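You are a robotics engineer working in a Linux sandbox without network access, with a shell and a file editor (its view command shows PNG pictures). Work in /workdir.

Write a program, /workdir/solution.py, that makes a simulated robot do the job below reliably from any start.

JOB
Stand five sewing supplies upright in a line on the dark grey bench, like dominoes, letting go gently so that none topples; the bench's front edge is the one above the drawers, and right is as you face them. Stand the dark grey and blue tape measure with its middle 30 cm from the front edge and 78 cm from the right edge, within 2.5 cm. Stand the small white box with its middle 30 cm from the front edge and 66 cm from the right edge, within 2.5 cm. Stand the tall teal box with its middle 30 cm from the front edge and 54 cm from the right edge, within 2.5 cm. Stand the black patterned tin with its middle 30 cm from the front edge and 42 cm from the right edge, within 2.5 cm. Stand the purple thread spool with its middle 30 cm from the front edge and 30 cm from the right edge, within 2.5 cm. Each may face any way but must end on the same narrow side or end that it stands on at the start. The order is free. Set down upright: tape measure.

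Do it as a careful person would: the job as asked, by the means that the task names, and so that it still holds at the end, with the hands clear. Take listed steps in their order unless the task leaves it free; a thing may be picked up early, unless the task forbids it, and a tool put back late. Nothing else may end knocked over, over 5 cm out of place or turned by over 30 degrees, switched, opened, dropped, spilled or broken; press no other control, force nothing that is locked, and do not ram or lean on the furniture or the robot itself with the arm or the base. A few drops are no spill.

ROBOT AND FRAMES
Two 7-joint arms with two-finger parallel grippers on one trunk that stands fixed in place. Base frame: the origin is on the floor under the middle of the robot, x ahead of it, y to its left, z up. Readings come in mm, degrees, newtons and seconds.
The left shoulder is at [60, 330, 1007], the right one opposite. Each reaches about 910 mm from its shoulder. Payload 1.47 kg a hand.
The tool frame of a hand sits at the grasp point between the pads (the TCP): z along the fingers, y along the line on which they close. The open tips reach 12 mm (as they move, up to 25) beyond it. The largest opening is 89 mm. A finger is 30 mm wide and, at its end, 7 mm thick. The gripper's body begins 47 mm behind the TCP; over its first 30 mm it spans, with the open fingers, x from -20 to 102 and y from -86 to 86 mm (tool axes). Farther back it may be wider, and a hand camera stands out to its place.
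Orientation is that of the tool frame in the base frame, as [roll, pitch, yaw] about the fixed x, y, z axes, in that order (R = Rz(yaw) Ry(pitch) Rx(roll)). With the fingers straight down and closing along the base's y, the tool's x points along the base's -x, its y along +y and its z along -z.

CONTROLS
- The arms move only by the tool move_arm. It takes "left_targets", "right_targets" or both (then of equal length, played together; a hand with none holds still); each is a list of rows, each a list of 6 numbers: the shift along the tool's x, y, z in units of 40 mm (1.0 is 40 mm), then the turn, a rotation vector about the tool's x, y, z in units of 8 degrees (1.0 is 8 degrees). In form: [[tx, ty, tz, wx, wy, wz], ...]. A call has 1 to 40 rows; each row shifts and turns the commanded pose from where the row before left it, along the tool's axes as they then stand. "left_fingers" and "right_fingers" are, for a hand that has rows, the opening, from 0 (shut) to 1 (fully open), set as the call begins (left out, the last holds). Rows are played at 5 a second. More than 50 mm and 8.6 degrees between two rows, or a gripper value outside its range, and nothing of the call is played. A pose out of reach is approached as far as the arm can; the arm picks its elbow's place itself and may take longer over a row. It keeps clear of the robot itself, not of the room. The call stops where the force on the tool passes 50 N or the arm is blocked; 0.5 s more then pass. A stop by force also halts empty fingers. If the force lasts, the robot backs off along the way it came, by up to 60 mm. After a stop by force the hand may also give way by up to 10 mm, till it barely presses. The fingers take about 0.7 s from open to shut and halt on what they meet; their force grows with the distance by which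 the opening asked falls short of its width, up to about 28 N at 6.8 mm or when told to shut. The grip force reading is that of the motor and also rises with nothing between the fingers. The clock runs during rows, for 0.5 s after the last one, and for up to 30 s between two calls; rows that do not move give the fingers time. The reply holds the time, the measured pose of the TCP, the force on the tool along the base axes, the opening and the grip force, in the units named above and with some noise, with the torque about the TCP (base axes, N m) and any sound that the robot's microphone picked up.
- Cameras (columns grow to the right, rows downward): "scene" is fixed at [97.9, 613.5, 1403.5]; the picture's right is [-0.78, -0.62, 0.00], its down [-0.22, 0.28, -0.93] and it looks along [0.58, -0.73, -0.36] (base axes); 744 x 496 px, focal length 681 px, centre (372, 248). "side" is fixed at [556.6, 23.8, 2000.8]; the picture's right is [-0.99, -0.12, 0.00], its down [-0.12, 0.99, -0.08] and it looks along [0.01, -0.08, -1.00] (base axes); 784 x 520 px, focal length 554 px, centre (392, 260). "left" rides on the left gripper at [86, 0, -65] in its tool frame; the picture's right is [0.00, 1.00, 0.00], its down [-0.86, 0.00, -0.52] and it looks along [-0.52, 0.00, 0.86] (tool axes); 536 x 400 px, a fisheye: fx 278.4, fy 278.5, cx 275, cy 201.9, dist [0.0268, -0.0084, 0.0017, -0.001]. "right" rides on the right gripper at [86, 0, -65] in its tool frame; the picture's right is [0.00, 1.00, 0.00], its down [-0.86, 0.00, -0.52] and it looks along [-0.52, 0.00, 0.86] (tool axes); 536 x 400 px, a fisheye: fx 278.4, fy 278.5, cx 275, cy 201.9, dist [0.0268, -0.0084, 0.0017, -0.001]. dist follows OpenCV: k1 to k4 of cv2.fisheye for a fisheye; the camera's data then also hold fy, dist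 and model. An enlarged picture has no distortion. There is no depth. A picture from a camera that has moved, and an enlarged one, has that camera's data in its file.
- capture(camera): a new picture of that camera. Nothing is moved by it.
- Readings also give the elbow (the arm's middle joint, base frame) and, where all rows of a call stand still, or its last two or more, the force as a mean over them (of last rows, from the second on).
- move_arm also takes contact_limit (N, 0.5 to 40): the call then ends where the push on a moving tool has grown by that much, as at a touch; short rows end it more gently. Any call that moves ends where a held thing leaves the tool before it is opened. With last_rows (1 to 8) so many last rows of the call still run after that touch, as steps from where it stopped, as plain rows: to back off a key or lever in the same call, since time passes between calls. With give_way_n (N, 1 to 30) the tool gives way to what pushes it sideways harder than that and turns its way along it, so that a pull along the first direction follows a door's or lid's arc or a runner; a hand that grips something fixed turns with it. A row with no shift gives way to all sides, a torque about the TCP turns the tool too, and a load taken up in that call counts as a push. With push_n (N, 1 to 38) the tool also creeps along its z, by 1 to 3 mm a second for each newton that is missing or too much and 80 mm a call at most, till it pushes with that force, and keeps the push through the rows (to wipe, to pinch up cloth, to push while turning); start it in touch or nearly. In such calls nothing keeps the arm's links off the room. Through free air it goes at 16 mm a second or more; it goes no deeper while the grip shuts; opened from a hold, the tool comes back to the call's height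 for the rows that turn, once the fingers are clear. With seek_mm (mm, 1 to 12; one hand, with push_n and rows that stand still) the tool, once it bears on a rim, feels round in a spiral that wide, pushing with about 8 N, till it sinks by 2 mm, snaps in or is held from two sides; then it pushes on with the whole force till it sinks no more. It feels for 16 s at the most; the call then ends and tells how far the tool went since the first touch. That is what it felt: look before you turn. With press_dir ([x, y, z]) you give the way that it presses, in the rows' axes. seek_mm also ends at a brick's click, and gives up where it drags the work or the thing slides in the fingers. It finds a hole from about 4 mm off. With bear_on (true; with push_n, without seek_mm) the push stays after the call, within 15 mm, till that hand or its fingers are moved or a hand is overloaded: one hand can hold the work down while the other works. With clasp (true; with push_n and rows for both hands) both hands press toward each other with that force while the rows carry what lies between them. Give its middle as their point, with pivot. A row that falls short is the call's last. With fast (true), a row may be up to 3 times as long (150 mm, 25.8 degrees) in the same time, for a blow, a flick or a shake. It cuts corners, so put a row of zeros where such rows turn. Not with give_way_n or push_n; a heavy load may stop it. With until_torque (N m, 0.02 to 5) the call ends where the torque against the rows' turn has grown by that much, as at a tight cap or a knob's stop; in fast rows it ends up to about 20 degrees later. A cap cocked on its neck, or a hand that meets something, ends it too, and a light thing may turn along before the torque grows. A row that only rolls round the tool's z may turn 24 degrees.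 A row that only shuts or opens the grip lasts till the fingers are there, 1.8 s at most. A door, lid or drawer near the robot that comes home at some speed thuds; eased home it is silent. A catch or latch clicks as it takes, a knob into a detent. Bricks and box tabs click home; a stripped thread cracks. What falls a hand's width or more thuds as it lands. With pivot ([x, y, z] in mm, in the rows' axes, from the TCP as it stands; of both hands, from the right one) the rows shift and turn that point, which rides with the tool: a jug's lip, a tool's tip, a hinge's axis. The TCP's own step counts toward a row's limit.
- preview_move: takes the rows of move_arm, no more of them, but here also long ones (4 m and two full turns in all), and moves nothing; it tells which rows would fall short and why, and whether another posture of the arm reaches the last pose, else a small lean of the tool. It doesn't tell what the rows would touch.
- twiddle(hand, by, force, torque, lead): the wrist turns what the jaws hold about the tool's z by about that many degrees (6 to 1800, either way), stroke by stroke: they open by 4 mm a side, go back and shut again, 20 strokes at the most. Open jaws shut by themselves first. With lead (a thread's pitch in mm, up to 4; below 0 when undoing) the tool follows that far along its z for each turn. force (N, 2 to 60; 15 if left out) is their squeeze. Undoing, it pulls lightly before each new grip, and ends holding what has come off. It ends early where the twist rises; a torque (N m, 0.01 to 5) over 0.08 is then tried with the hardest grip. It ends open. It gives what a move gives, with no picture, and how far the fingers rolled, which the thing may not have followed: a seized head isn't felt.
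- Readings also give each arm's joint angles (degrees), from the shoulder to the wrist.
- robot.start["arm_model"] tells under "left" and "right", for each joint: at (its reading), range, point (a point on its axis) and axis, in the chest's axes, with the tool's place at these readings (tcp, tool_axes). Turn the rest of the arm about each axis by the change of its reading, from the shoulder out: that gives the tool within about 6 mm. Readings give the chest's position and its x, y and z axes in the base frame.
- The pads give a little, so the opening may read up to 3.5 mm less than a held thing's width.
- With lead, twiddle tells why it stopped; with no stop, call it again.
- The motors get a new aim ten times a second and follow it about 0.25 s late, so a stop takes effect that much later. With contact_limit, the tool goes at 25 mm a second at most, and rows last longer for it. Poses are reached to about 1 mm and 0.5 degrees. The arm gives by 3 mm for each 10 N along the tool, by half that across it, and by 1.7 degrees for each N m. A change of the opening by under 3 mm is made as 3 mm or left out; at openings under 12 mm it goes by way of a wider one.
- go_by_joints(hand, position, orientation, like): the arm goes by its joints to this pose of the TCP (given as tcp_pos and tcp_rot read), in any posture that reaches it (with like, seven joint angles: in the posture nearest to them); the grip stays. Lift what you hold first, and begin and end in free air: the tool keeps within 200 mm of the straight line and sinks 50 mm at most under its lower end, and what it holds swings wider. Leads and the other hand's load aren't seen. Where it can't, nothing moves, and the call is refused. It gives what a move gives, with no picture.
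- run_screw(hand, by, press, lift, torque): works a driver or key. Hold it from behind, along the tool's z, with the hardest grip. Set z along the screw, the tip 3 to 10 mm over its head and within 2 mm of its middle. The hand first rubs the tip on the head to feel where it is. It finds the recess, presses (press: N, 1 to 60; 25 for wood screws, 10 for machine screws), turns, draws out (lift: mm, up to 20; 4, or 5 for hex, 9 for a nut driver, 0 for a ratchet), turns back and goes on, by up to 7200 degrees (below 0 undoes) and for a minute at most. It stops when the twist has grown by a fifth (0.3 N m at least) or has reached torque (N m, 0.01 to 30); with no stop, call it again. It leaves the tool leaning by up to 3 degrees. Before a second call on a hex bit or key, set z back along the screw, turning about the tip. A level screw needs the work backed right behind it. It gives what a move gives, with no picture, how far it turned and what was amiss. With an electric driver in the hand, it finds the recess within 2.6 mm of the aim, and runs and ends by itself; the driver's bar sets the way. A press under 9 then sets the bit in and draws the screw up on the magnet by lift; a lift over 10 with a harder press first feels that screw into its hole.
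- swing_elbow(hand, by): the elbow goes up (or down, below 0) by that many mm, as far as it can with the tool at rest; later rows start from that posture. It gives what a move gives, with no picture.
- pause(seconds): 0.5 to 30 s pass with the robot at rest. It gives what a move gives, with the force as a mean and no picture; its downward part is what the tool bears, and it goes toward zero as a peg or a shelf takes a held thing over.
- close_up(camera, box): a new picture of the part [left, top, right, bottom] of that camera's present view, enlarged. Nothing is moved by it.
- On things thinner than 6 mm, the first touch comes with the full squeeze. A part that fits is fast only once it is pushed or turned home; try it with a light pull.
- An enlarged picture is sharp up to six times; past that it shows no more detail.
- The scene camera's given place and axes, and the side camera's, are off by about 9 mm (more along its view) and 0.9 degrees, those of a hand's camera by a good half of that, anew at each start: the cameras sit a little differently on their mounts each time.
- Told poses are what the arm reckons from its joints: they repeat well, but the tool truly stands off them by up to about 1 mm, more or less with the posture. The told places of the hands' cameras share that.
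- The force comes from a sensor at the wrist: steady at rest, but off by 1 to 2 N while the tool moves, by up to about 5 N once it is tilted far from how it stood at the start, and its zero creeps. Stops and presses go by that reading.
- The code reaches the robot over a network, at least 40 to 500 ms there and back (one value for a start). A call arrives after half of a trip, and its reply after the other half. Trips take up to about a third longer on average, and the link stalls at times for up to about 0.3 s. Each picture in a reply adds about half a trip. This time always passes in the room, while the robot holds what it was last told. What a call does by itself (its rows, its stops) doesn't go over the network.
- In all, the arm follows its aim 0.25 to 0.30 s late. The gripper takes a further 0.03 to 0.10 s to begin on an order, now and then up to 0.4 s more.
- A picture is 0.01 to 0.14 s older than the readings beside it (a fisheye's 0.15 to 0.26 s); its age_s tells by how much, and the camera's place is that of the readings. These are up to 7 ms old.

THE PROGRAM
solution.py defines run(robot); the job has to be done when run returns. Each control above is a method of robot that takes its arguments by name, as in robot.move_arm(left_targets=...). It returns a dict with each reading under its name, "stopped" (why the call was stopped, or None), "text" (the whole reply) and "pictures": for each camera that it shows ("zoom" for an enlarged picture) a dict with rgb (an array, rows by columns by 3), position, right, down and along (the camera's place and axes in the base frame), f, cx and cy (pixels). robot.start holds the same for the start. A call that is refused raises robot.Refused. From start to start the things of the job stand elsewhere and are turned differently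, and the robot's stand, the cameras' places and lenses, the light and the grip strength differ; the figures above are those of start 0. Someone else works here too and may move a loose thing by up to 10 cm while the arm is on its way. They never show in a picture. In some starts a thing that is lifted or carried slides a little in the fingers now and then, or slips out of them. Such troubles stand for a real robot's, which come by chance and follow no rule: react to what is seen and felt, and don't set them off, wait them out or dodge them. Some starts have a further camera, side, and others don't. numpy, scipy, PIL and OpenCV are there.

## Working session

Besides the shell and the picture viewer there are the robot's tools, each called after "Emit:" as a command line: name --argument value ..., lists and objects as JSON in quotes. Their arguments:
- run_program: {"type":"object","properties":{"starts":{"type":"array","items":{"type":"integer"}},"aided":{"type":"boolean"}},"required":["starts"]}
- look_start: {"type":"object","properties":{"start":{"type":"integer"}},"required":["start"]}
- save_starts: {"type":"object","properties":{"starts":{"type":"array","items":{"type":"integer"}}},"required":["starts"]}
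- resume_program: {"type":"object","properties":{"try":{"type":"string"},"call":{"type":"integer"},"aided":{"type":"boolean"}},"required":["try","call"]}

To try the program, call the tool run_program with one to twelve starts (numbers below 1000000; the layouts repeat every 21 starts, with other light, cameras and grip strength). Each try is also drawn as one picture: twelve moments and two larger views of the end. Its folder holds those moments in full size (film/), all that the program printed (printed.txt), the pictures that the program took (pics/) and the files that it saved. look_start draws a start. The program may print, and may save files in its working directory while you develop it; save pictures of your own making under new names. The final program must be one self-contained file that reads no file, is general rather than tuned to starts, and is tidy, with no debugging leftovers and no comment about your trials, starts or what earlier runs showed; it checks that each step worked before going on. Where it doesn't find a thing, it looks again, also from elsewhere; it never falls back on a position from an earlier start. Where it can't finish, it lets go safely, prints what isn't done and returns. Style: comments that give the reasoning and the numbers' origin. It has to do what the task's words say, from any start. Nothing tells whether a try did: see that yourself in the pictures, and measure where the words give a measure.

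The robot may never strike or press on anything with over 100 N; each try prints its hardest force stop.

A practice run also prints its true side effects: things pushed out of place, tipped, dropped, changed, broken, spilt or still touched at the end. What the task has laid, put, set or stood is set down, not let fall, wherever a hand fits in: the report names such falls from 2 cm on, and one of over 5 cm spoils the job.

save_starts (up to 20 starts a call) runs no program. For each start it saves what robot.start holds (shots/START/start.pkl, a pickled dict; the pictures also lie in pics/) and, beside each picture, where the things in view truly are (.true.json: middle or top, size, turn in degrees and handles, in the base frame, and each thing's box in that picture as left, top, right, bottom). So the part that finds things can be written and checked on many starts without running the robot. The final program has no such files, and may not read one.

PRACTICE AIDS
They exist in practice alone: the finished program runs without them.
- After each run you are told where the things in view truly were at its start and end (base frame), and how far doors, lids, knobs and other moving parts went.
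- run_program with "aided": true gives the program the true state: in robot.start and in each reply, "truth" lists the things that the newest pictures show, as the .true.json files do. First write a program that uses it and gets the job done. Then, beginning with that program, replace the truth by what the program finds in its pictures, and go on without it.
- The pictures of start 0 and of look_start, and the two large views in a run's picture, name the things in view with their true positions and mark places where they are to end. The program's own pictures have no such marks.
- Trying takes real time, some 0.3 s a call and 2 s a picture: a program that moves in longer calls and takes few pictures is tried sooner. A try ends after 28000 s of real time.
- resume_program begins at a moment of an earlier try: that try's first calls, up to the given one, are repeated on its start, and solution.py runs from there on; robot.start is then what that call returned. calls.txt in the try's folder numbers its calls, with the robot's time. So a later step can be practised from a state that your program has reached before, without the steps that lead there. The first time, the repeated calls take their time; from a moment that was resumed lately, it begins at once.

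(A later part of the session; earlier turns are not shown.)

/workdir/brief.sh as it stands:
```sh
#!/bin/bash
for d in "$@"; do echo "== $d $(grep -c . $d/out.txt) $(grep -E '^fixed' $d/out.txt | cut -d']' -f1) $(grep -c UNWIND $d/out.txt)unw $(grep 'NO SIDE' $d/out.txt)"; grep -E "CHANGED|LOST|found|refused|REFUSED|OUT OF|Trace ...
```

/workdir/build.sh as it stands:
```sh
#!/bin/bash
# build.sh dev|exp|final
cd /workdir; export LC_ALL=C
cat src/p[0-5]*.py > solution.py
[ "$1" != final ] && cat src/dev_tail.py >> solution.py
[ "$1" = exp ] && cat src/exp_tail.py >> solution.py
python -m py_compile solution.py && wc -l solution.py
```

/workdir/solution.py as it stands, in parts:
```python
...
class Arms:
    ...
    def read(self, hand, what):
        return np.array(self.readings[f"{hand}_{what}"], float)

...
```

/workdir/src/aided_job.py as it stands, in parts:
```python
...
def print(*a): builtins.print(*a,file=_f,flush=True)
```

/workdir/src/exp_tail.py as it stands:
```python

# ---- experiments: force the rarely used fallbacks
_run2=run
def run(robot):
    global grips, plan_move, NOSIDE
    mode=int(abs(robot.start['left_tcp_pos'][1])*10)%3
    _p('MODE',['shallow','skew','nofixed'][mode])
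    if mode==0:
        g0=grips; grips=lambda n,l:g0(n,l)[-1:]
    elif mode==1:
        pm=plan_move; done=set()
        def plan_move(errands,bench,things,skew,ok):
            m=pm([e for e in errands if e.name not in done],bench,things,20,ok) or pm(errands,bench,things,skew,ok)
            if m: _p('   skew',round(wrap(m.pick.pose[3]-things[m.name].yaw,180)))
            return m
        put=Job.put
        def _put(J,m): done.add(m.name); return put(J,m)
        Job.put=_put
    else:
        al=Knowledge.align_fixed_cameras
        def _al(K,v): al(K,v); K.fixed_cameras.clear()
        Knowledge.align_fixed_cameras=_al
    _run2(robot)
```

Emit:
run_program --starts '[156,219,282,205,226,352,198,184,310,177,268,247]'

```text
start 156: the program ran to its end; ended at 241 s after 164 calls; force stops 0; side effects: none; picture: runs/015_start156/film.png
truly, at the start (base frame, mm): tape measure middle [700.0, -233.0, 978.0], turned -45.0 degrees; bench top top [813.0, -544.0, 945.0], turned -135.0 degrees; chalk box middle [622.0, -297.0, 970.0], turned -45.0 degrees; pin box middle [518.0, -350.0, 1012.0], turned -135.0 degrees; button tin middle [389.0, -488.0, 1000.0], turned -135.0 degrees; thread spool middle [262.0, -507.0, 966.0], turned -1.0 degrees; right bench drawer middle [411.0, -543.0, 847.0], slid to 0.0 (shut 0.0, open 340.0)
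truly, at the end (base frame, mm): tape measure middle [788.0, -322.0, 978.0], turned -45.0 degrees; bench top top [813.0, -544.0, 945.0], turned -135.0 degrees; chalk box middle [702.0, -406.0, 970.0], turned -145.0 degrees; pin box middle [618.0, -490.0, 1012.0], turned -135.0 degrees; button tin middle [535.0, -577.0, 1000.0], turned 135.0 degrees; thread spool middle [449.0, -660.0, 966.0], turned 85.0 degrees
truly, parts that move: right bench drawer slides from 0 (shut) to 340 (open) mm: 0 at the start, 0 to 0 on the way, 0 at the end; knurled clamp knob turns from 0 (shut) to 1584 (open) degrees: 0 at the start, 0 to 0 on the way, 0 at the end; clamp bracket slides from -2 (shut) to 0 (open) mm: 0 at the start, 0 to 0 on the way, 0 at the end; left bench drawer slides from 0 (shut) to 340 (open) mm: 0 at the start, 0 to 0 on the way, 0 at the end; clamp washer slides from 0 (shut) to 6 (open) mm: 0 at the start, 0 to 0 on the way, 0 at the end
All five stand in line; off by (mm): teal box 1, white box 1, thread spool 0, tape measure 2, black tin 2

start 219: the program ran to its end; ended at 268 s after 169 calls; force stops 0; side effects: none; picture: runs/015_start219/film.png
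truly, at the start (base frame, mm): tape measure middle [700.0, -233.0, 978.0], turned -45.0 degrees; bench top top [813.0, -544.0, 945.0], turned -135.0 degrees; chalk box middle [622.0, -297.0, 970.0], turned -45.0 degrees; pin box middle [518.0, -350.0, 1012.0], turned -135.0 degrees; button tin middle [389.0, -488.0, 1000.0], turned -135.0 degrees; thread spool middle [262.0, -507.0, 966.0], turned -1.0 degrees; right bench drawer middle [411.0, -543.0, 847.0], slid to 0.0 (shut 0.0, open 340.0)
truly, at the end (base frame, mm): tape measure middle [790.0, -321.0, 978.0], turned -44.0 degrees; bench top top [813.0, -544.0, 945.0], turned -135.0 degrees; chalk box middle [703.0, -403.0, 970.0], turned -144.0 degrees; pin box middle [620.0, -490.0, 1012.0], turned -135.0 degrees; button tin middle [536.0, -574.0, 1000.0], turned 135.0 degrees; thread spool middle [451.0, -660.0, 966.0], turned -106.0 degrees
truly, parts that move: right bench drawer slides from 0 (shut) to 340 (open) mm: 0 at the start, 0 to 0 on the way, 0 at the end; knurled clamp knob turns from 0 (shut) to 1584 (open) degrees: 0 at the start, 0 to 0 on the way, 0 at the end; clamp bracket slides from -2 (shut) to 0 (open) mm: 0 at the start, 0 to 0 on the way, 0 at the end; left bench drawer slides from 0 (shut) to 340 (open) mm: 0 at the start, 0 to 0 on the way, 0 at the end
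All five stand in line; off by (mm): teal box 1, white box 1, thread spool 1, tape measure 3, black tin 0

start 282: the program ran to its end; ended at 258 s after 157 calls; force stops 0; side effects: none; picture: runs/015_start282/film.png
truly, at the start (base frame, mm): tape measure middle [700.0, -233.0, 978.0], turned -45.0 degrees; bench top top [813.0, -544.0, 945.0], turned -135.0 degrees; chalk box middle [622.0, -297.0, 970.0], turned -45.0 degrees; pin box middle [518.0, -350.0, 1012.0], turned -135.0 degrees; button tin middle [389.0, -488.0, 1000.0], turned -135.0 degrees; thread spool middle [262.0, -507.0, 966.0], turned -1.0 degrees; right bench drawer middle [411.0, -543.0, 847.0], slid to 0.0 (shut 0.0, open 340.0)
truly, at the end (base frame, mm): tape measure middle [790.0, -320.0, 978.0], turned -45.0 degrees; bench top top [813.0, -544.0, 945.0], turned -135.0 degrees; chalk box middle [705.0, -404.0, 970.0], turned -145.0 degrees; pin box middle [622.0, -490.0, 1012.0], turned -135.0 degrees; button tin middle [532.0, -570.0, 1000.0], turned 136.0 degrees; thread spool middle [452.0, -659.0, 966.0], turned -98.0 degrees
truly, parts that move: right bench drawer slides from 0 (shut) to 340 (open) mm: 0 at the start, 0 to 0 on the way, 0 at the end; knurled clamp knob turns from 0 (shut) to 1584 (open) degrees: 0 at the start, 0 to 0 on the way, 0 at the end; clamp bracket slides from -2 (shut) to 0 (open) mm: 0 at the start, 0 to 0 on the way, 0 at the end; left bench drawer slides from 0 (shut) to 340 (open) mm: 0 at the start, 0 to 0 on the way, 0 at the end
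All five stand in line; off by (mm): teal box 1, white box 1, thread spool 2, tape measure 1, black tin 0

start 205: the program ran to its end; ended at 307 s after 164 calls; force stops 0; side effects: none; picture: runs/015_start205/film.png
truly, at the start (base frame, mm): tape measure middle [664.0, -269.0, 978.0], turned -45.0 degrees; bench top top [778.0, -580.0, 945.0], turned -135.0 degrees; chalk box middle [601.0, -312.0, 970.0], turned -45.0 degrees; pin box middle [477.0, -379.0, 1012.0], turned -135.0 degrees; button tin middle [354.0, -523.0, 1000.0], turned -135.0 degrees; thread spool middle [197.0, -560.0, 966.0], turned -161.0 degrees; right bench drawer middle [375.0, -579.0, 847.0], slid to 0.0 (shut 0.0, open 340.0)
truly, at the end (base frame, mm): tape measure middle [752.0, -357.0, 978.0], turned -45.0 degrees; bench top top [778.0, -580.0, 945.0], turned -135.0 degrees; chalk box middle [667.0, -443.0, 970.0], turned -135.0 degrees; pin box middle [582.0, -527.0, 1012.0], turned -135.0 degrees; button tin middle [500.0, -615.0, 1000.0], turned 135.0 degrees; thread spool middle [415.0, -698.0, 966.0], turned 125.0 degrees
truly, parts that move: right bench drawer slides from 0 (shut) to 340 (open) mm: 0 at the start, 0 to 0 on the way, 0 at the end; knurled clamp knob turns from 0 (shut) to 1584 (open) degrees: 0 at the start, 0 to 0 on the way, 0 at the end; clamp bracket slides from -2 (shut) to 0 (open) mm: 0 at the start, 0 to 0 on the way, 0 at the end; left bench drawer slides from 0 (shut) to 340 (open) mm: 0 at the start, 0 to 0 on the way, 0 at the end; single stitch key slides from 0 (shut) to 2 (open) mm: -0 at the start, -0 to -0 on the way, -0 at the end
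All five stand in line; off by (mm): teal box 1, white box 2, thread spool 4, tape measure 1, black tin 3

start 226: the program ran to its end; ended at 304 s after 152 calls; force stops 0; side effects: none; picture: runs/015_start226/film.png
truly, at the start (base frame, mm): tape measure middle [664.0, -269.0, 978.0], turned -45.0 degrees; bench top top [778.0, -580.0, 945.0], turned -135.0 degrees; chalk box middle [601.0, -312.0, 970.0], turned -45.0 degrees; pin box middle [477.0, -379.0, 1012.0], turned -135.0 degrees; button tin middle [354.0, -523.0, 1000.0], turned -135.0 degrees; thread spool middle [197.0, -560.0, 966.0], turned -161.0 degrees; right bench drawer middle [375.0, -579.0, 847.0], slid to 0.0 (shut 0.0, open 340.0)
truly, at the end (base frame, mm): tape measure middle [752.0, -357.0, 978.0], turned -45.0 degrees; bench top top [778.0, -580.0, 945.0], turned -135.0 degrees; chalk box middle [668.0, -442.0, 970.0], turned -135.0 degrees; pin box middle [583.0, -527.0, 1012.0], turned -135.0 degrees; button tin middle [499.0, -613.0, 1000.0], turned 135.0 degrees; thread spool middle [414.0, -696.0, 966.0], turned 119.0 degrees
truly, parts that move: right bench drawer slides from 0 (shut) to 340 (open) mm: 0 at the start, 0 to 0 on the way, 0 at the end; knurled clamp knob turns from 0 (shut) to 1584 (open) degrees: 0 at the start, 0 to 0 on the way, 0 at the end; clamp bracket slides from -2 (shut) to 0 (open) mm: 0 at the start, 0 to 0 on the way, 0 at the end; left bench drawer slides from 0 (shut) to 340 (open) mm: 0 at the start, 0 to 0 on the way, 0 at the end; clamp washer slides from 0 (shut) to 6 (open) mm: 0 at the start, 0 to 0 on the way, 0 at the end
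All five stand in line; off by (mm): teal box 2, white box 1, thread spool 1, tape measure 2, black tin 2

start 352: the program ran to its end; ended at 262 s after 170 calls; force stops 0; side effects: none; picture: runs/015_start352/film.png
truly, at the start (base frame, mm): tape measure middle [664.0, -269.0, 978.0], turned -45.0 degrees; bench top top [778.0, -580.0, 945.0], turned -135.0 degrees; chalk box middle [601.0, -312.0, 970.0], turned -45.0 degrees; pin box middle [477.0, -379.0, 1012.0], turned -135.0 degrees; button tin middle [354.0, -523.0, 1000.0], turned -135.0 degrees; thread spool middle [197.0, -560.0, 966.0], turned -161.0 degrees
truly, at the end (base frame, mm): tape measure middle [754.0, -355.0, 978.0], turned -44.0 degrees; bench top top [778.0, -580.0, 945.0], turned -135.0 degrees; chalk box middle [669.0, -441.0, 970.0], turned -135.0 degrees; pin box middle [584.0, -526.0, 1012.0], turned -134.0 degrees; button tin middle [502.0, -613.0, 1000.0], turned 135.0 degrees; thread spool middle [415.0, -697.0, 966.0], turned 120.0 degrees
truly, parts that move: right bench drawer slides from 0 (shut) to 340 (open) mm: 0 at the start, 0 to 0 on the way, 0 at the end; knurled clamp knob turns from 0 (shut) to 1584 (open) degrees: 0 at the start, 0 to 0 on the way, 0 at the end; clamp bracket slides from -2 (shut) to 0 (open) mm: 0 at the start, 0 to 0 on the way, 0 at the end; left bench drawer slides from 0 (shut) to 340 (open) mm: 0 at the start, 0 to 0 on the way, 0 at the end; single stitch key slides from 0 (shut) to 2 (open) mm: -0 at the start, -0 to -0 on the way, -0 at the end; clamp washer slides from 0 (shut) to 6 (open) mm: 0 at the start, 0 to 0 on the way, 0 at the end
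All five stand in line; off by (mm): teal box 2, white box 2, thread spool 2, tape measure 1, black tin 4

start 198: the program ran to its end; ended at 236 s after 152 calls; force stops 0; side effects: none; picture: runs/015_start198/film.png
truly, at the start (base frame, mm): tape measure middle [700.0, -233.0, 978.0], turned -45.0 degrees; bench top top [813.0, -544.0, 945.0], turned -135.0 degrees; chalk box middle [622.0, -297.0, 970.0], turned -45.0 degrees; pin box middle [518.0, -350.0, 1012.0], turned -135.0 degrees; button tin middle [389.0, -488.0, 1000.0], turned -135.0 degrees; thread spool middle [262.0, -507.0, 966.0], turned -1.0 degrees; right bench drawer middle [411.0, -543.0, 847.0], slid to 0.0 (shut 0.0, open 340.0)
truly, at the end (base frame, mm): tape measure middle [789.0, -319.0, 978.0], turned -45.0 degrees; bench top top [813.0, -544.0, 945.0], turned -135.0 degrees; chalk box middle [705.0, -405.0, 970.0], turned -145.0 degrees; pin box middle [621.0, -491.0, 1012.0], turned -135.0 degrees; button tin middle [540.0, -579.0, 1000.0], turned 136.0 degrees; thread spool middle [452.0, -660.0, 966.0], turned 88.0 degrees
truly, parts that move: right bench drawer slides from 0 (shut) to 340 (open) mm: 0 at the start, 0 to 0 on the way, 0 at the end; knurled clamp knob turns from 0 (shut) to 1584 (open) degrees: 0 at the start, 0 to 0 on the way, 0 at the end; clamp bracket slides from -2 (shut) to 0 (open) mm: 0 at the start, 0 to 0 on the way, 0 at the end; left bench drawer slides from 0 (shut) to 340 (open) mm: 0 at the start, 0 to 0 on the way, 0 at the end
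All five stand in line; off by (mm): teal box 1, white box 2, thread spool 1, tape measure 1, black tin 9

start 184: the program ran to its end; ended at 236 s after 147 calls; force stops 0; side effects: none; picture: runs/015_start184/film.png
truly, at the start (base frame, mm): tape measure middle [664.0, -269.0, 978.0], turned -45.0 degrees; bench top top [778.0, -580.0, 945.0], turned -135.0 degrees; chalk box middle [601.0, -312.0, 970.0], turned -45.0 degrees; pin box middle [477.0, -379.0, 1012.0], turned -135.0 degrees; button tin middle [354.0, -523.0, 1000.0], turned -135.0 degrees; thread spool middle [197.0, -560.0, 966.0], turned -161.0 degrees
truly, at the end (base frame, mm): tape measure middle [754.0, -357.0, 978.0], turned -45.0 degrees; bench top top [778.0, -580.0, 945.0], turned -135.0 degrees; chalk box middle [667.0, -441.0, 970.0], turned -135.0 degrees; pin box middle [585.0, -527.0, 1012.0], turned -135.0 degrees; button tin middle [500.0, -611.0, 1000.0], turned 135.0 degrees; thread spool middle [414.0, -696.0, 966.0], turned 117.0 degrees
truly, parts that move: right bench drawer slides from 0 (shut) to 340 (open) mm: 0 at the start, 0 to 0 on the way, 0 at the end; knurled clamp knob turns from 0 (shut) to 1584 (open) degrees: 0 at the start, 0 to 0 on the way, 0 at the end; clamp bracket slides from -2 (shut) to 0 (open) mm: 0 at the start, 0 to 0 on the way, 0 at the end; left bench drawer slides from 0 (shut) to 340 (open) mm: 0 at the start, 0 to 0 on the way, 0 at the end; clamp washer slides from 0 (shut) to 6 (open) mm: 0 at the start, 0 to 0 on the way, 0 at the end
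All five stand in line; off by (mm): teal box 1, white box 3, thread spool 2, tape measure 1, black tin 1

start 310: the program ran to its end; ended at 270 s after 190 calls; force stops 0; side effects: none; picture: runs/015_start310/film.png
truly, at the start (base frame, mm): tape measure middle [664.0, -269.0, 978.0], turned -45.0 degrees; bench top top [778.0, -580.0, 945.0], turned -135.0 degrees; chalk box middle [601.0, -312.0, 970.0], turned -45.0 degrees; pin box middle [477.0, -379.0, 1012.0], turned -135.0 degrees; button tin middle [354.0, -523.0, 1000.0], turned -135.0 degrees; thread spool middle [197.0, -560.0, 966.0], turned -161.0 degrees
truly, at the end (base frame, mm): tape measure middle [753.0, -355.0, 978.0], turned -45.0 degrees; bench top top [778.0, -580.0, 945.0], turned -135.0 degrees; chalk box middle [668.0, -441.0, 970.0], turned -135.0 degrees; pin box middle [584.0, -527.0, 1012.0], turned -135.0 degrees; button tin middle [496.0, -609.0, 1000.0], turned 136.0 degrees; thread spool middle [416.0, -696.0, 966.0], turned 115.0 degrees
truly, parts that move: right bench drawer slides from 0 (shut) to 340 (open) mm: 0 at the start, 0 to 0 on the way, 0 at the end; knurled clamp knob turns from 0 (shut) to 1584 (open) degrees: 0 at the start, 0 to 0 on the way, 0 at the end; clamp bracket slides from -2 (shut) to 0 (open) mm: 0 at the start, 0 to 0 on the way, 0 at the end; left bench drawer slides from 0 (shut) to 340 (open) mm: 0 at the start, 0 to 0 on the way, 0 at the end; clamp washer slides from 0 (shut) to 6 (open) mm: 0 at the start, 0 to 0 on the way, 0 at the end
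All five stand in line; off by (mm): teal box 1, white box 0, thread spool 2, tape measure 1, black tin 1

start 177: the program ran to its end; ended at 230 s after 147 calls; force stops 0; side effects: none; picture: runs/015_start177/film.png
truly, at the start (base frame, mm): tape measure middle [700.0, -234.0, 978.0], turned -45.0 degrees; bench top top [813.0, -544.0, 945.0], turned -135.0 degrees; chalk box middle [622.0, -297.0, 970.0], turned -45.0 degrees; pin box middle [518.0, -350.0, 1012.0], turned -135.0 degrees; button tin middle [389.0, -488.0, 1000.0], turned -135.0 degrees; thread spool middle [262.0, -507.0, 966.0], turned -1.0 degrees; right bench drawer middle [411.0, -544.0, 847.0], slid to 0.0 (shut 0.0, open 340.0)
truly, at the end (base frame, mm): tape measure middle [789.0, -322.0, 978.0], turned -45.0 degrees; bench top top [813.0, -544.0, 945.0], turned -135.0 degrees; chalk box middle [704.0, -408.0, 970.0], turned -145.0 degrees; pin box middle [620.0, -492.0, 1012.0], turned -135.0 degrees; button tin middle [537.0, -577.0, 1000.0], turned 135.0 degrees; thread spool middle [449.0, -661.0, 966.0], turned 95.0 degrees
truly, parts that move: right bench drawer slides from 0 (shut) to 340 (open) mm: 0 at the start, 0 to 0 on the way, 0 at the end; knurled clamp knob turns from 0 (shut) to 1584 (open) degrees: 0 at the start, 0 to 0 on the way, 0 at the end; clamp bracket slides from -2 (shut) to 0 (open) mm: 0 at the start, 0 to 0 on the way, 0 at the end; left bench drawer slides from 0 (shut) to 340 (open) mm: 0 at the start, 0 to 0 on the way, 0 at the end
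All five stand in line; off by (mm): teal box 1, white box 1, thread spool 1, tape measure 1, black tin 1

start 268: the program ran to its end; ended at 269 s after 147 calls; force stops 0; side effects: none; picture: runs/015_start268/film.png
truly, at the start (base frame, mm): tape measure middle [664.0, -269.0, 978.0], turned -45.0 degrees; bench top top [778.0, -580.0, 945.0], turned -135.0 degrees; chalk box middle [601.0, -312.0, 970.0], turned -45.0 degrees; pin box middle [477.0, -379.0, 1012.0], turned -135.0 degrees; button tin middle [354.0, -523.0, 1000.0], turned -135.0 degrees; thread spool middle [197.0, -560.0, 966.0], turned -161.0 degrees; right bench drawer middle [375.0, -579.0, 847.0], slid to 0.0 (shut 0.0, open 340.0)
truly, at the end (base frame, mm): tape measure middle [753.0, -359.0, 978.0], turned -45.0 degrees; bench top top [778.0, -580.0, 945.0], turned -135.0 degrees; chalk box middle [669.0, -443.0, 970.0], turned -135.0 degrees; pin box middle [582.0, -528.0, 1012.0], turned -135.0 degrees; button tin middle [500.0, -614.0, 1000.0], turned 135.0 degrees; thread spool middle [413.0, -700.0, 966.0], turned 112.0 degrees
truly, parts that move: right bench drawer slides from 0 (shut) to 340 (open) mm: 0 at the start, 0 to 0 on the way, 0 at the end; knurled clamp knob turns from 0 (shut) to 1584 (open) degrees: 0 at the start, 0 to 0 on the way, 0 at the end; clamp bracket slides from -2 (shut) to 0 (open) mm: 0 at the start, 0 to 0 on the way, 0 at the end; left bench drawer slides from 0 (shut) to 340 (open) mm: 0 at the start, 0 to 0 on the way, 0 at the end
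All five stand in line; off by (mm): teal box 1, white box 0, thread spool 2, tape measure 1, black tin 1

start 247: the program ran to its end; ended at 233 s after 164 calls; force stops 0; side effects: none; picture: runs/015_start247/film.png
truly, at the start (base frame, mm): tape measure middle [664.0, -269.0, 978.0], turned -45.0 degrees; bench top top [778.0, -580.0, 945.0], turned -135.0 degrees; chalk box middle [601.0, -312.0, 970.0], turned -45.0 degrees; pin box middle [477.0, -379.0, 1012.0], turned -135.0 degrees; button tin middle [354.0, -523.0, 1000.0], turned -135.0 degrees; thread spool middle [197.0, -560.0, 966.0], turned -161.0 degrees; right bench drawer middle [375.0, -579.0, 847.0], slid to 0.0 (shut 0.0, open 340.0)
truly, at the end (base frame, mm): tape measure middle [753.0, -357.0, 978.0], turned -45.0 degrees; bench top top [778.0, -580.0, 945.0], turned -135.0 degrees; chalk box middle [669.0, -441.0, 970.0], turned -135.0 degrees; pin box middle [584.0, -526.0, 1012.0], turned -135.0 degrees; button tin middle [499.0, -611.0, 1000.0], turned 135.0 degrees; thread spool middle [414.0, -697.0, 966.0], turned 124.0 degrees
truly, parts that move: right bench drawer slides from 0 (shut) to 340 (open) mm: 0 at the start, 0 to 0 on the way, 0 at the end; knurled clamp knob turns from 0 (shut) to 1584 (open) degrees: 0 at the start, 0 to 0 on the way, 0 at the end; clamp bracket slides from -2 (shut) to 0 (open) mm: 0 at the start, 0 to 0 on the way, 0 at the end; left bench drawer slides from 0 (shut) to 340 (open) mm: 0 at the start, 0 to 0 on the way, 0 at the end; clamp washer slides from 0 (shut) to 6 (open) mm: 0 at the start, 0 to 0 on the way, 0 at the end
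All five stand in line; off by (mm): teal box 1, white box 1, thread spool 1, tape measure 2, black tin 2
```

```bash
cd /workdir; ./brief.sh runs/015_*; grep -h UNWIND runs/015*/out.txt | head -5; grep -h "^measure" runs/01[235]*/out.txt | sed -E 's/measure (True|False) \([^)]*\) ([0-9.]+).*(set\(\)|\}) (.*) [0-9.]+s/\1 \2 \3 \4/' | sort -k2 | head -8
```

```text
== runs/015_start156 44 fixed ['scene', 'side' 0unw 
== runs/015_start177 45 fixed ['scene' 0unw NO SIDE CAMERA
== runs/015_start184 45 fixed ['scene' 0unw NO SIDE CAMERA
== runs/015_start198 48 fixed ['scene' 0unw NO SIDE CAMERA
  check#13 black tin tol=2.5 ok=False CHANGED bla by 5.5mm 1deg  [tea1.00/0.4 whi0.00/0.0 thr1.00/2.0 tap0.00/0.0 bla0.71/1.0] 0.2s
== runs/015_start205 44 fixed ['scene', 'side' 0unw 
== runs/015_start219 54 fixed ['scene' 0unw NO SIDE CAMERA
  put: miss 15.7 tea(621,-491,-45) whi(705,-404,-54) thr(439,-650,-48) tap(792,-321,-44) bla(536,-575,-45)
== runs/015_start226 48 fixed ['scene' 0unw NO SIDE CAMERA
  check#27 black tin tol=2.5 ok=False CHANGED bla by 3.1mm 1deg  [tea1.00/1.4 whi1.00/2.0 thr0.99/3.4 tap0.89/2.0 bla0.87/2.0] 0.3s
== runs/015_start247 44 fixed ['scene', 'side' 0unw 
== runs/015_start268 45 fixed ['scene' 0unw NO SIDE CAMERA
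== runs/015_start282 50 fixed ['scene' 0unw NO SIDE CAMERA
  check#36 white box tol=6.0 ok=False CHANGED whi by 75.6mm -3deg  [tea1.00/0.2 whi1.00/2.0 thr0.00/0.0 tap0.96/2.0 bla0.00/0.0] 0.3s
== runs/015_start310 54 fixed ['scene', 'side' 0unw 
  put: miss 14.3 tea(575,-516,-45) whi(669,-441,-45) thr(197,-560,-41) tap(753,-355,-45) bla(500,-612,-43)
== runs/015_start352 47 fixed ['scene', 'side' 0unw 
  check#34 black tin tol=2.5 ok=False CHANGED bla by 1.7mm -1deg  [tea1.00/1.7 whi1.00/2.7 thr0.94/3.3 tap0.97/2.5 bla0.84/2.1] 0.3s
True 0.85 set() 0.96 0.99 1.00 0.93 0.80
True 0.85 set() 0.98 1.00 0.99 0.93 0.74
True 0.85 set() 0.99 0.97 0.92 0.95 0.80
True 0.85 set() 0.99 0.97 0.99 0.95 0.80
True 0.85 set() 0.99 1.00 0.99 0.96 0.84
True 0.85 set() 1.00 0.99 0.99 0.94 0.75
True 0.86 set() 0.99 0.95 1.00 0.88 0.78
True 0.86 set() 0.99 0.98 0.99 0.92 0.74
```

```bash
cd /workdir && ./build.sh final && awk 'length>100{print FILENAME": "FNR": "length}' solution.py; python -m pyflakes solution.py 2>&1 | head -3; python - <<'EOF'
import ast,re,collections
s=open('solution.py').read(); t=ast.parse(s)
names=[n.name for n in ast.walk(t) if isinstance(n,(ast.FunctionDef,ast.ClassDef))]+[x.id for n in t.body if isinstance(n,ast.Assign) for tg in n.targets for x in ast.walk(tg) if isinstance(x,ast.Name)]
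for n in set(names):
    if len(re.findall(r'\b'+n+r'\b',s))<2: print('unused',n)
for f in ast.walk(t):
    if isinstance(f,ast.FunctionDef):
        used={n.id for n in ast.walk(f) if isinstance(n,ast.Name) and isinstance(n.ctx,ast.Load)}
        st={n.id for n in ast.walk(f) if isinstance(n,ast.Name) and isinstance(n.ctx,ast.Store)}|{a.arg for a in f.args.args}
        if st-used-{'_','self'}: print(f.name,st-used-{'_','self'})
EOF
sed -n '/^# -* planning/,/^class Trouble/p' solution.py
```

```text
1535 solution.py
solution.py: 247: 104
python3.13: No module named pyflakes
# ------------------------------------------------------------------ planning

# The arm is straight at 649 mm from shoulder to wrist; near that it is slow
# and inexact. Under 230 mm it folds onto itself.
MAX_STRETCH, EASY_STRETCH, MIN_STRETCH = 641.0, 620.0, 230.0
# The last joint turns 175 degrees either way from the arm's own direction.
MAX_TWIST = 150.0
# At this height of the TCP the whole hand passes 20 mm over the tallest thing,
# wherever someone may have put that meanwhile.
TRAVEL_HEIGHT = TALLEST + 50.0
# Things are carried this low wherever there is a lane, so that one that slips
# out lands on its foot.
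CARRY_HEIGHT = 10.0
# Least and comfortable gap to anything that is not to be touched.
MIN_GAP, EASY_GAP = 3.0, 16.0
# Left of and behind this part of the bench (u, v) lie other people's tools.
WORK_AREA = np.array([[50.0, 50.0], [370.0, 850.0]])


@dataclass
class Errand:
    """A thing, where it is to go, and a cost that ranks it among other errands."""
    name: str
    target: np.ndarray
    cost: float
    aside: bool = False


@dataclass
class Visit:
    """A way down to a thing's place and, backward, up from it."""
    cost: float
    high: np.ndarray
    low: np.ndarray
    pose: np.ndarray
    opening: float


@dataclass
class Move:
    """One thing's whole trip, from its pick to its place."""
    cost: float
    name: str
    hand: str
    pick: Visit
    place: Visit
    aside: bool
    carry: list = None


def untwisted(hand, point, heading):
    """The heading, counted the short way round from the arm's direction."""
    direction = bearing(np.asarray(point)[:3] - SHOULDER[hand])
    return direction + wrap(heading - direction)


def reach_cost(hand, poses):
    """How hard the worst of the poses is on the arm; inf if out of reach."""
    span = stretch(hand, poses)
    twist = np.abs(poses[:, 3] - bearing(poses[:, :3] - SHOULDER[hand])).max()
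    if span.max() > MAX_STRETCH or span.min() < MIN_STRETCH or twist > MAX_TWIST:
        return np.inf
    return (0.4 * max(span.max() - EASY_STRETCH, 0) + 0.1 * max(330 - span.min(), 0)
            + 0.3 * max(twist - 100, 0))


def within_reach(hand, pose):
    """The pose, drawn level toward the shoulder till it is easily reached."""
    inward = unit((SHOULDER[hand] - pose[:3]) * [1, 1, 0])
    poses = pose + np.arange(0, 600, 10)[:, None] * np.r_[inward, 0, 0]
    return poses[np.argmin(np.maximum(stretch(hand, poses), EASY_STRETCH))]


def gap_cost(gap):
    return np.inf if gap < MIN_GAP else 0.4 * max(EASY_GAP - gap, 0) ** 2


def least_gap(centres, radii, things):
    return min([(thing.distance(centres) - radii).min() for thing in things], default=np.inf)


@lru_cache(maxsize=None)
def grips(name, lean):
    """Ways to hold a thing, as (cost, TCP's shift toward the hand, its height).

    The first is as deep as bench and palm allow. It is over the middle, where
    the weight does not turn the thing in the pads, unless a shift gains much
    depth. The others are higher, for when neighbours crowd the fingers.
    """
    thing = Thing(name, 0.0, 0.0, 0.0, 0.0)
    length, thickness, top = SIZE[name]
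    balls = hand_balls(thickness)
    is_palm = balls[:, 2] < -45
    deepest = []
    for shift in np.arange(0, length / 4, 5):
        for height in np.arange(top / 2, top + 10):
            pose = np.array([-shift, 0, height, 0, lean])
            centres = pose[:3] + balls[:, :3] @ tool_axes(pose).T
            if ((centres[:, 2] - balls[:, 3]).min() >= 5
                    and least_gap(centres[is_palm], balls[is_palm, 3], [thing]) >= 7):
                deepest.append((max(22 - (top - height), 0) + 0.5 * shift, shift, height))
                break
    cost, shift, height = min(deepest)
    higher = [(cost + 20, shift, height + 12)] if top - height >= 16 else []
    return [(cost, shift, height), *higher, (cost + 50, shift, top + 3)]


def best_visit(hand, thing, lean, grip, others, slacks):
    """The best way down to a thing, with the hand headed along its length.

    The hand may come in along its fingers or more steeply, and the fingers
    may stand off the thing by any of the slacks.
    """
    _, shift, height = grip
    ahead = yaw_axes(thing.yaw)[:, 0]
    pose = np.r_[thing.foot - shift * ahead + height * UP,
                 untwisted(hand, thing.foot, thing.yaw), lean]
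    best = None
    if np.isinf(reach_cost(hand, pose[None])):
        return best
    for slant in (1.0, 0.5, 0.0):
        way_up = UP - ahead * np.tan(np.radians(slant * lean))
        # At the low hover the finger tips, 30 mm under the TCP, are 10 mm over it.
        low, high = (pose + np.r_[way_up * (level - height), 0, 0]
                     for level in (thing.size[2] + 40, TRAVEL_HEIGHT))
        high = within_reach(hand, high)
        poses = interpolate([high, low, pose], 15, 10)
        for slack in slacks:
            cost = reach_cost(hand, poses) + 2 * (1 - slant) + 3 * (slacks[0] - slack)
            if cost >= (best.cost if best else np.inf):
                break
            opening = min(thing.size[1] + 2 * slack, FULL_OPENING)
            cost += gap_cost(least_gap(*arm_balls(hand, poses, opening), others))
            if cost < (best.cost if best else np.inf):
                best = Visit(cost, high, low, pose, opening)
    return best


def way_out(hand, pose, thing):
    """Back along the fingers, which sweeps nothing between or beside them, then up."""
    fingers = tool_axes(pose)[:, 2]
    rise = max(thing.z + thing.size[2] + 40 - pose[2], 0)
    low = pose + np.r_[fingers * rise / fingers[2], 0, 0]
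    return [low, within_reach(hand, np.r_[low[:2], max(low[2], thing.z + TRAVEL_HEIGHT), low[3:]])]


def sole(name, shift, height, poses):
    """Points (pose, point, xyz) on the foot of a thing that the hand holds."""
    length, thickness, _ = SIZE[name]
    points = grid(np.linspace(-length / 2, length / 2, 2 + length // 15) + shift,
                  np.linspace(-thickness / 2, thickness / 2, 2 + thickness // 15), [-height])
    if name == SPOOL:
        points[:, :2] = unit(points[:, :2]) * length / 2
    return np.array([pose[:3] + points @ yaw_axes(pose[3]).T for pose in poses])


def plan_carry(move, grip, bench, others):
    """The cost and the waypoints of the best way to carry the thing.

    Straight ways are tried first, then ways round the others by a waypoint
    or two. Only where no lane is free does the thing go over them.
    """
    start, end = move.pick.pose, move.place.pose
    thickness = SIZE[move.name][1]

    def way_cost(way, limit):
        length = np.linalg.norm(np.diff(np.array(way)[:, :3], axis=0), axis=1).sum()
        poses = interpolate(way, 15, 8)
        cost = 0.02 * length + reach_cost(move.hand, poses)
        if cost < limit:
            gap = least_gap(sole(move.name, *grip[1:], poses), 0.0, others)
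            if cost + gap_cost(gap) < limit:
                gap = min(gap, least_gap(*arm_balls(move.hand, poses, thickness), others))
            cost += gap_cost(gap)
        return cost

    ends_cost = way_cost([start, start], np.inf), way_cost([end, end], np.inf)
    if np.isinf(max(ends_cost)):
        return np.inf, None
    least = max(ends_cost) + 0.02 * np.linalg.norm((end - start)[:3])
    random = np.random.default_rng(0)
    best = (np.inf, None)
    for lift in CARRY_HEIGHT + np.array([0, *sorted({thing.size[2] for thing in others})]):
        risk = 0.0 if lift == CARRY_HEIGHT else 60 + 0.3 * lift
        first, last = (pose + np.r_[UP * lift, 0, 0] for pose in (start, end))
        for attempt in range(120 if lift == CARRY_HEIGHT else 15):
            if best[0] < least + risk + 3:
                return best
            vias = []
            for share in np.sort(random.uniform(0, 1, min(attempt, 1 + attempt % 2))):
                via = first + share * (last - first)
                spot = bench.local(via[:3])
                spot[:2] = np.clip(spot[:2] + random.normal(0, 30 + attempt, 2), *WORK_AREA)
                via[:3] = bench.point(*spot)
                via[3] = random.choice([first[3], via[3], last[3]])
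                vias.append(via)
            way = [start, first, *vias, last, end]
            cost = risk + way_cost(way, best[0] - risk)
            if cost < best[0]:
                best = (cost, way)
    return best


def rough_moves(errand, bench, things, skew):
    """(move, grip) for each hand, lean and grip that picks and places it.

    With a skew, the hand is headed that much off the thing's length and the
    shutting pads turn it. The fingers then open fully, to pass its flanks.
    """
    name, thing = errand.name, things[errand.name]
    others = [other for other in things.values() if other.name != name]
    in_the_way, slacks = ([*others, thing], [FULL_OPENING]) if skew else (others, [12, 8, 5, 3])
    pick_turns = grid(range(0, 360, 20 if name == SPOOL else 180), {skew, -skew}).sum(axis=1)
    moves = []
    for hand, lean in itertools.product(HANDS, range(0, 56, 5)):
        for grip in grips(name, lean):
            # Lengths are to run across the line, as those of dominoes do.
            place = None
            for turn in (0, -10, 10, -20, 20, -35, 35, -60, 60, -90, 90):
                if place and place.cost <= 0.5 * abs(turn):
                    break
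                visit = best_visit(hand, Thing(name, *errand.target, bench.yaw + turn), lean,
                                   grip, others, [7, 4])
                if visit and (not place or visit.cost + 0.5 * abs(turn) < place.cost):
                    place = replace(visit, cost=visit.cost + 0.5 * abs(turn))
            if not place:
                continue
            for turn in pick_turns:
                pick = best_visit(hand, replace(thing, yaw=thing.yaw + turn), lean, grip,
                                  in_the_way, slacks)
                if pick:
                    # Near a lean of 25 the hand's camera looks straight down.
                    cost = (errand.cost + grip[0] + pick.cost + place.cost + 0.3 * abs(lean - 25)
                            + 0.03 * abs(pick.pose[3] - place.pose[3]))
                    moves.append((Move(cost, name, hand, pick, place, errand.aside), grip))
    return moves


def to_places(names, bench):
    """Errands to the line. Low things go first, so that tall ones don't crowd the hand."""
    return [Errand(name, bench.goal(name), 0.15 * SIZE[name][2]) for name in names]


def to_aside(names, bench, things):
    """Errands that take these things, or their neighbours, to free ground before the line."""
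    spots = bench.point(*grid([70, 130], range(100, 850, 50)).T)
    errands = []
    for thing in things.values():
        nearest = min([np.linalg.norm(thing.foot - things[name].foot) for name in names],
                      default=np.inf)
        # Beyond 200 mm a thing is clear of a hand that grips another.
        if nearest < 200:
            room = np.min([other.distance(spots) - 60 * (other.name in names)
                           for other in things.values() if other is not thing], axis=0)
            ways = np.linalg.norm(spots - thing.foot, axis=1)
            merit = np.minimum(room, 110) - 0.1 * ways - 100 * (ways < 60)
            errands += [Errand(thing.name, spot, 0.5 * nearest, aside=True)
                        for spot in spots[np.argsort(-merit)[:3]]]
    return errands


def plan_move(errands, bench, things, skew, is_possible):
    """The best of all moves for the errands, or None.

    Carrying only adds to a move's cost, so it is planned for the most
    promising ones alone. is_possible has the last word on each.
    """
    rough = [entry for errand in errands for entry in rough_moves(errand, bench, things, skew)]
    rough.sort(key=lambda entry: entry[0].cost)
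    ready, tries = [], {}
    for move, grip in rough + [(None, None)]:
        ready.sort(key=lambda done: done.cost)
        while ready and (move is None or ready[0].cost <= move.cost + 8):
            best = ready.pop(0)
            if is_possible(best):
                return best
            tries[best.name, best.hand] -= 1
        if move is None or tries.get((move.name, move.hand), 0) >= 4:
            continue
        tries[move.name, move.hand] = tries.get((move.name, move.hand), 0) + 1
        others = [thing for thing in things.values() if thing.name != move.name]
        cost, way = plan_carry(move, grip, bench, others)
        if way:
            ready.append(replace(move, cost=move.cost + cost, carry=way))
    return None


# -------------------------------------------------------------------- motion

# Joint angles with the elbow up and nothing twisted.
EASY_POSTURE = [0, -25, 0, 100, 0, 75, 0]


class Trouble(Exception):
```

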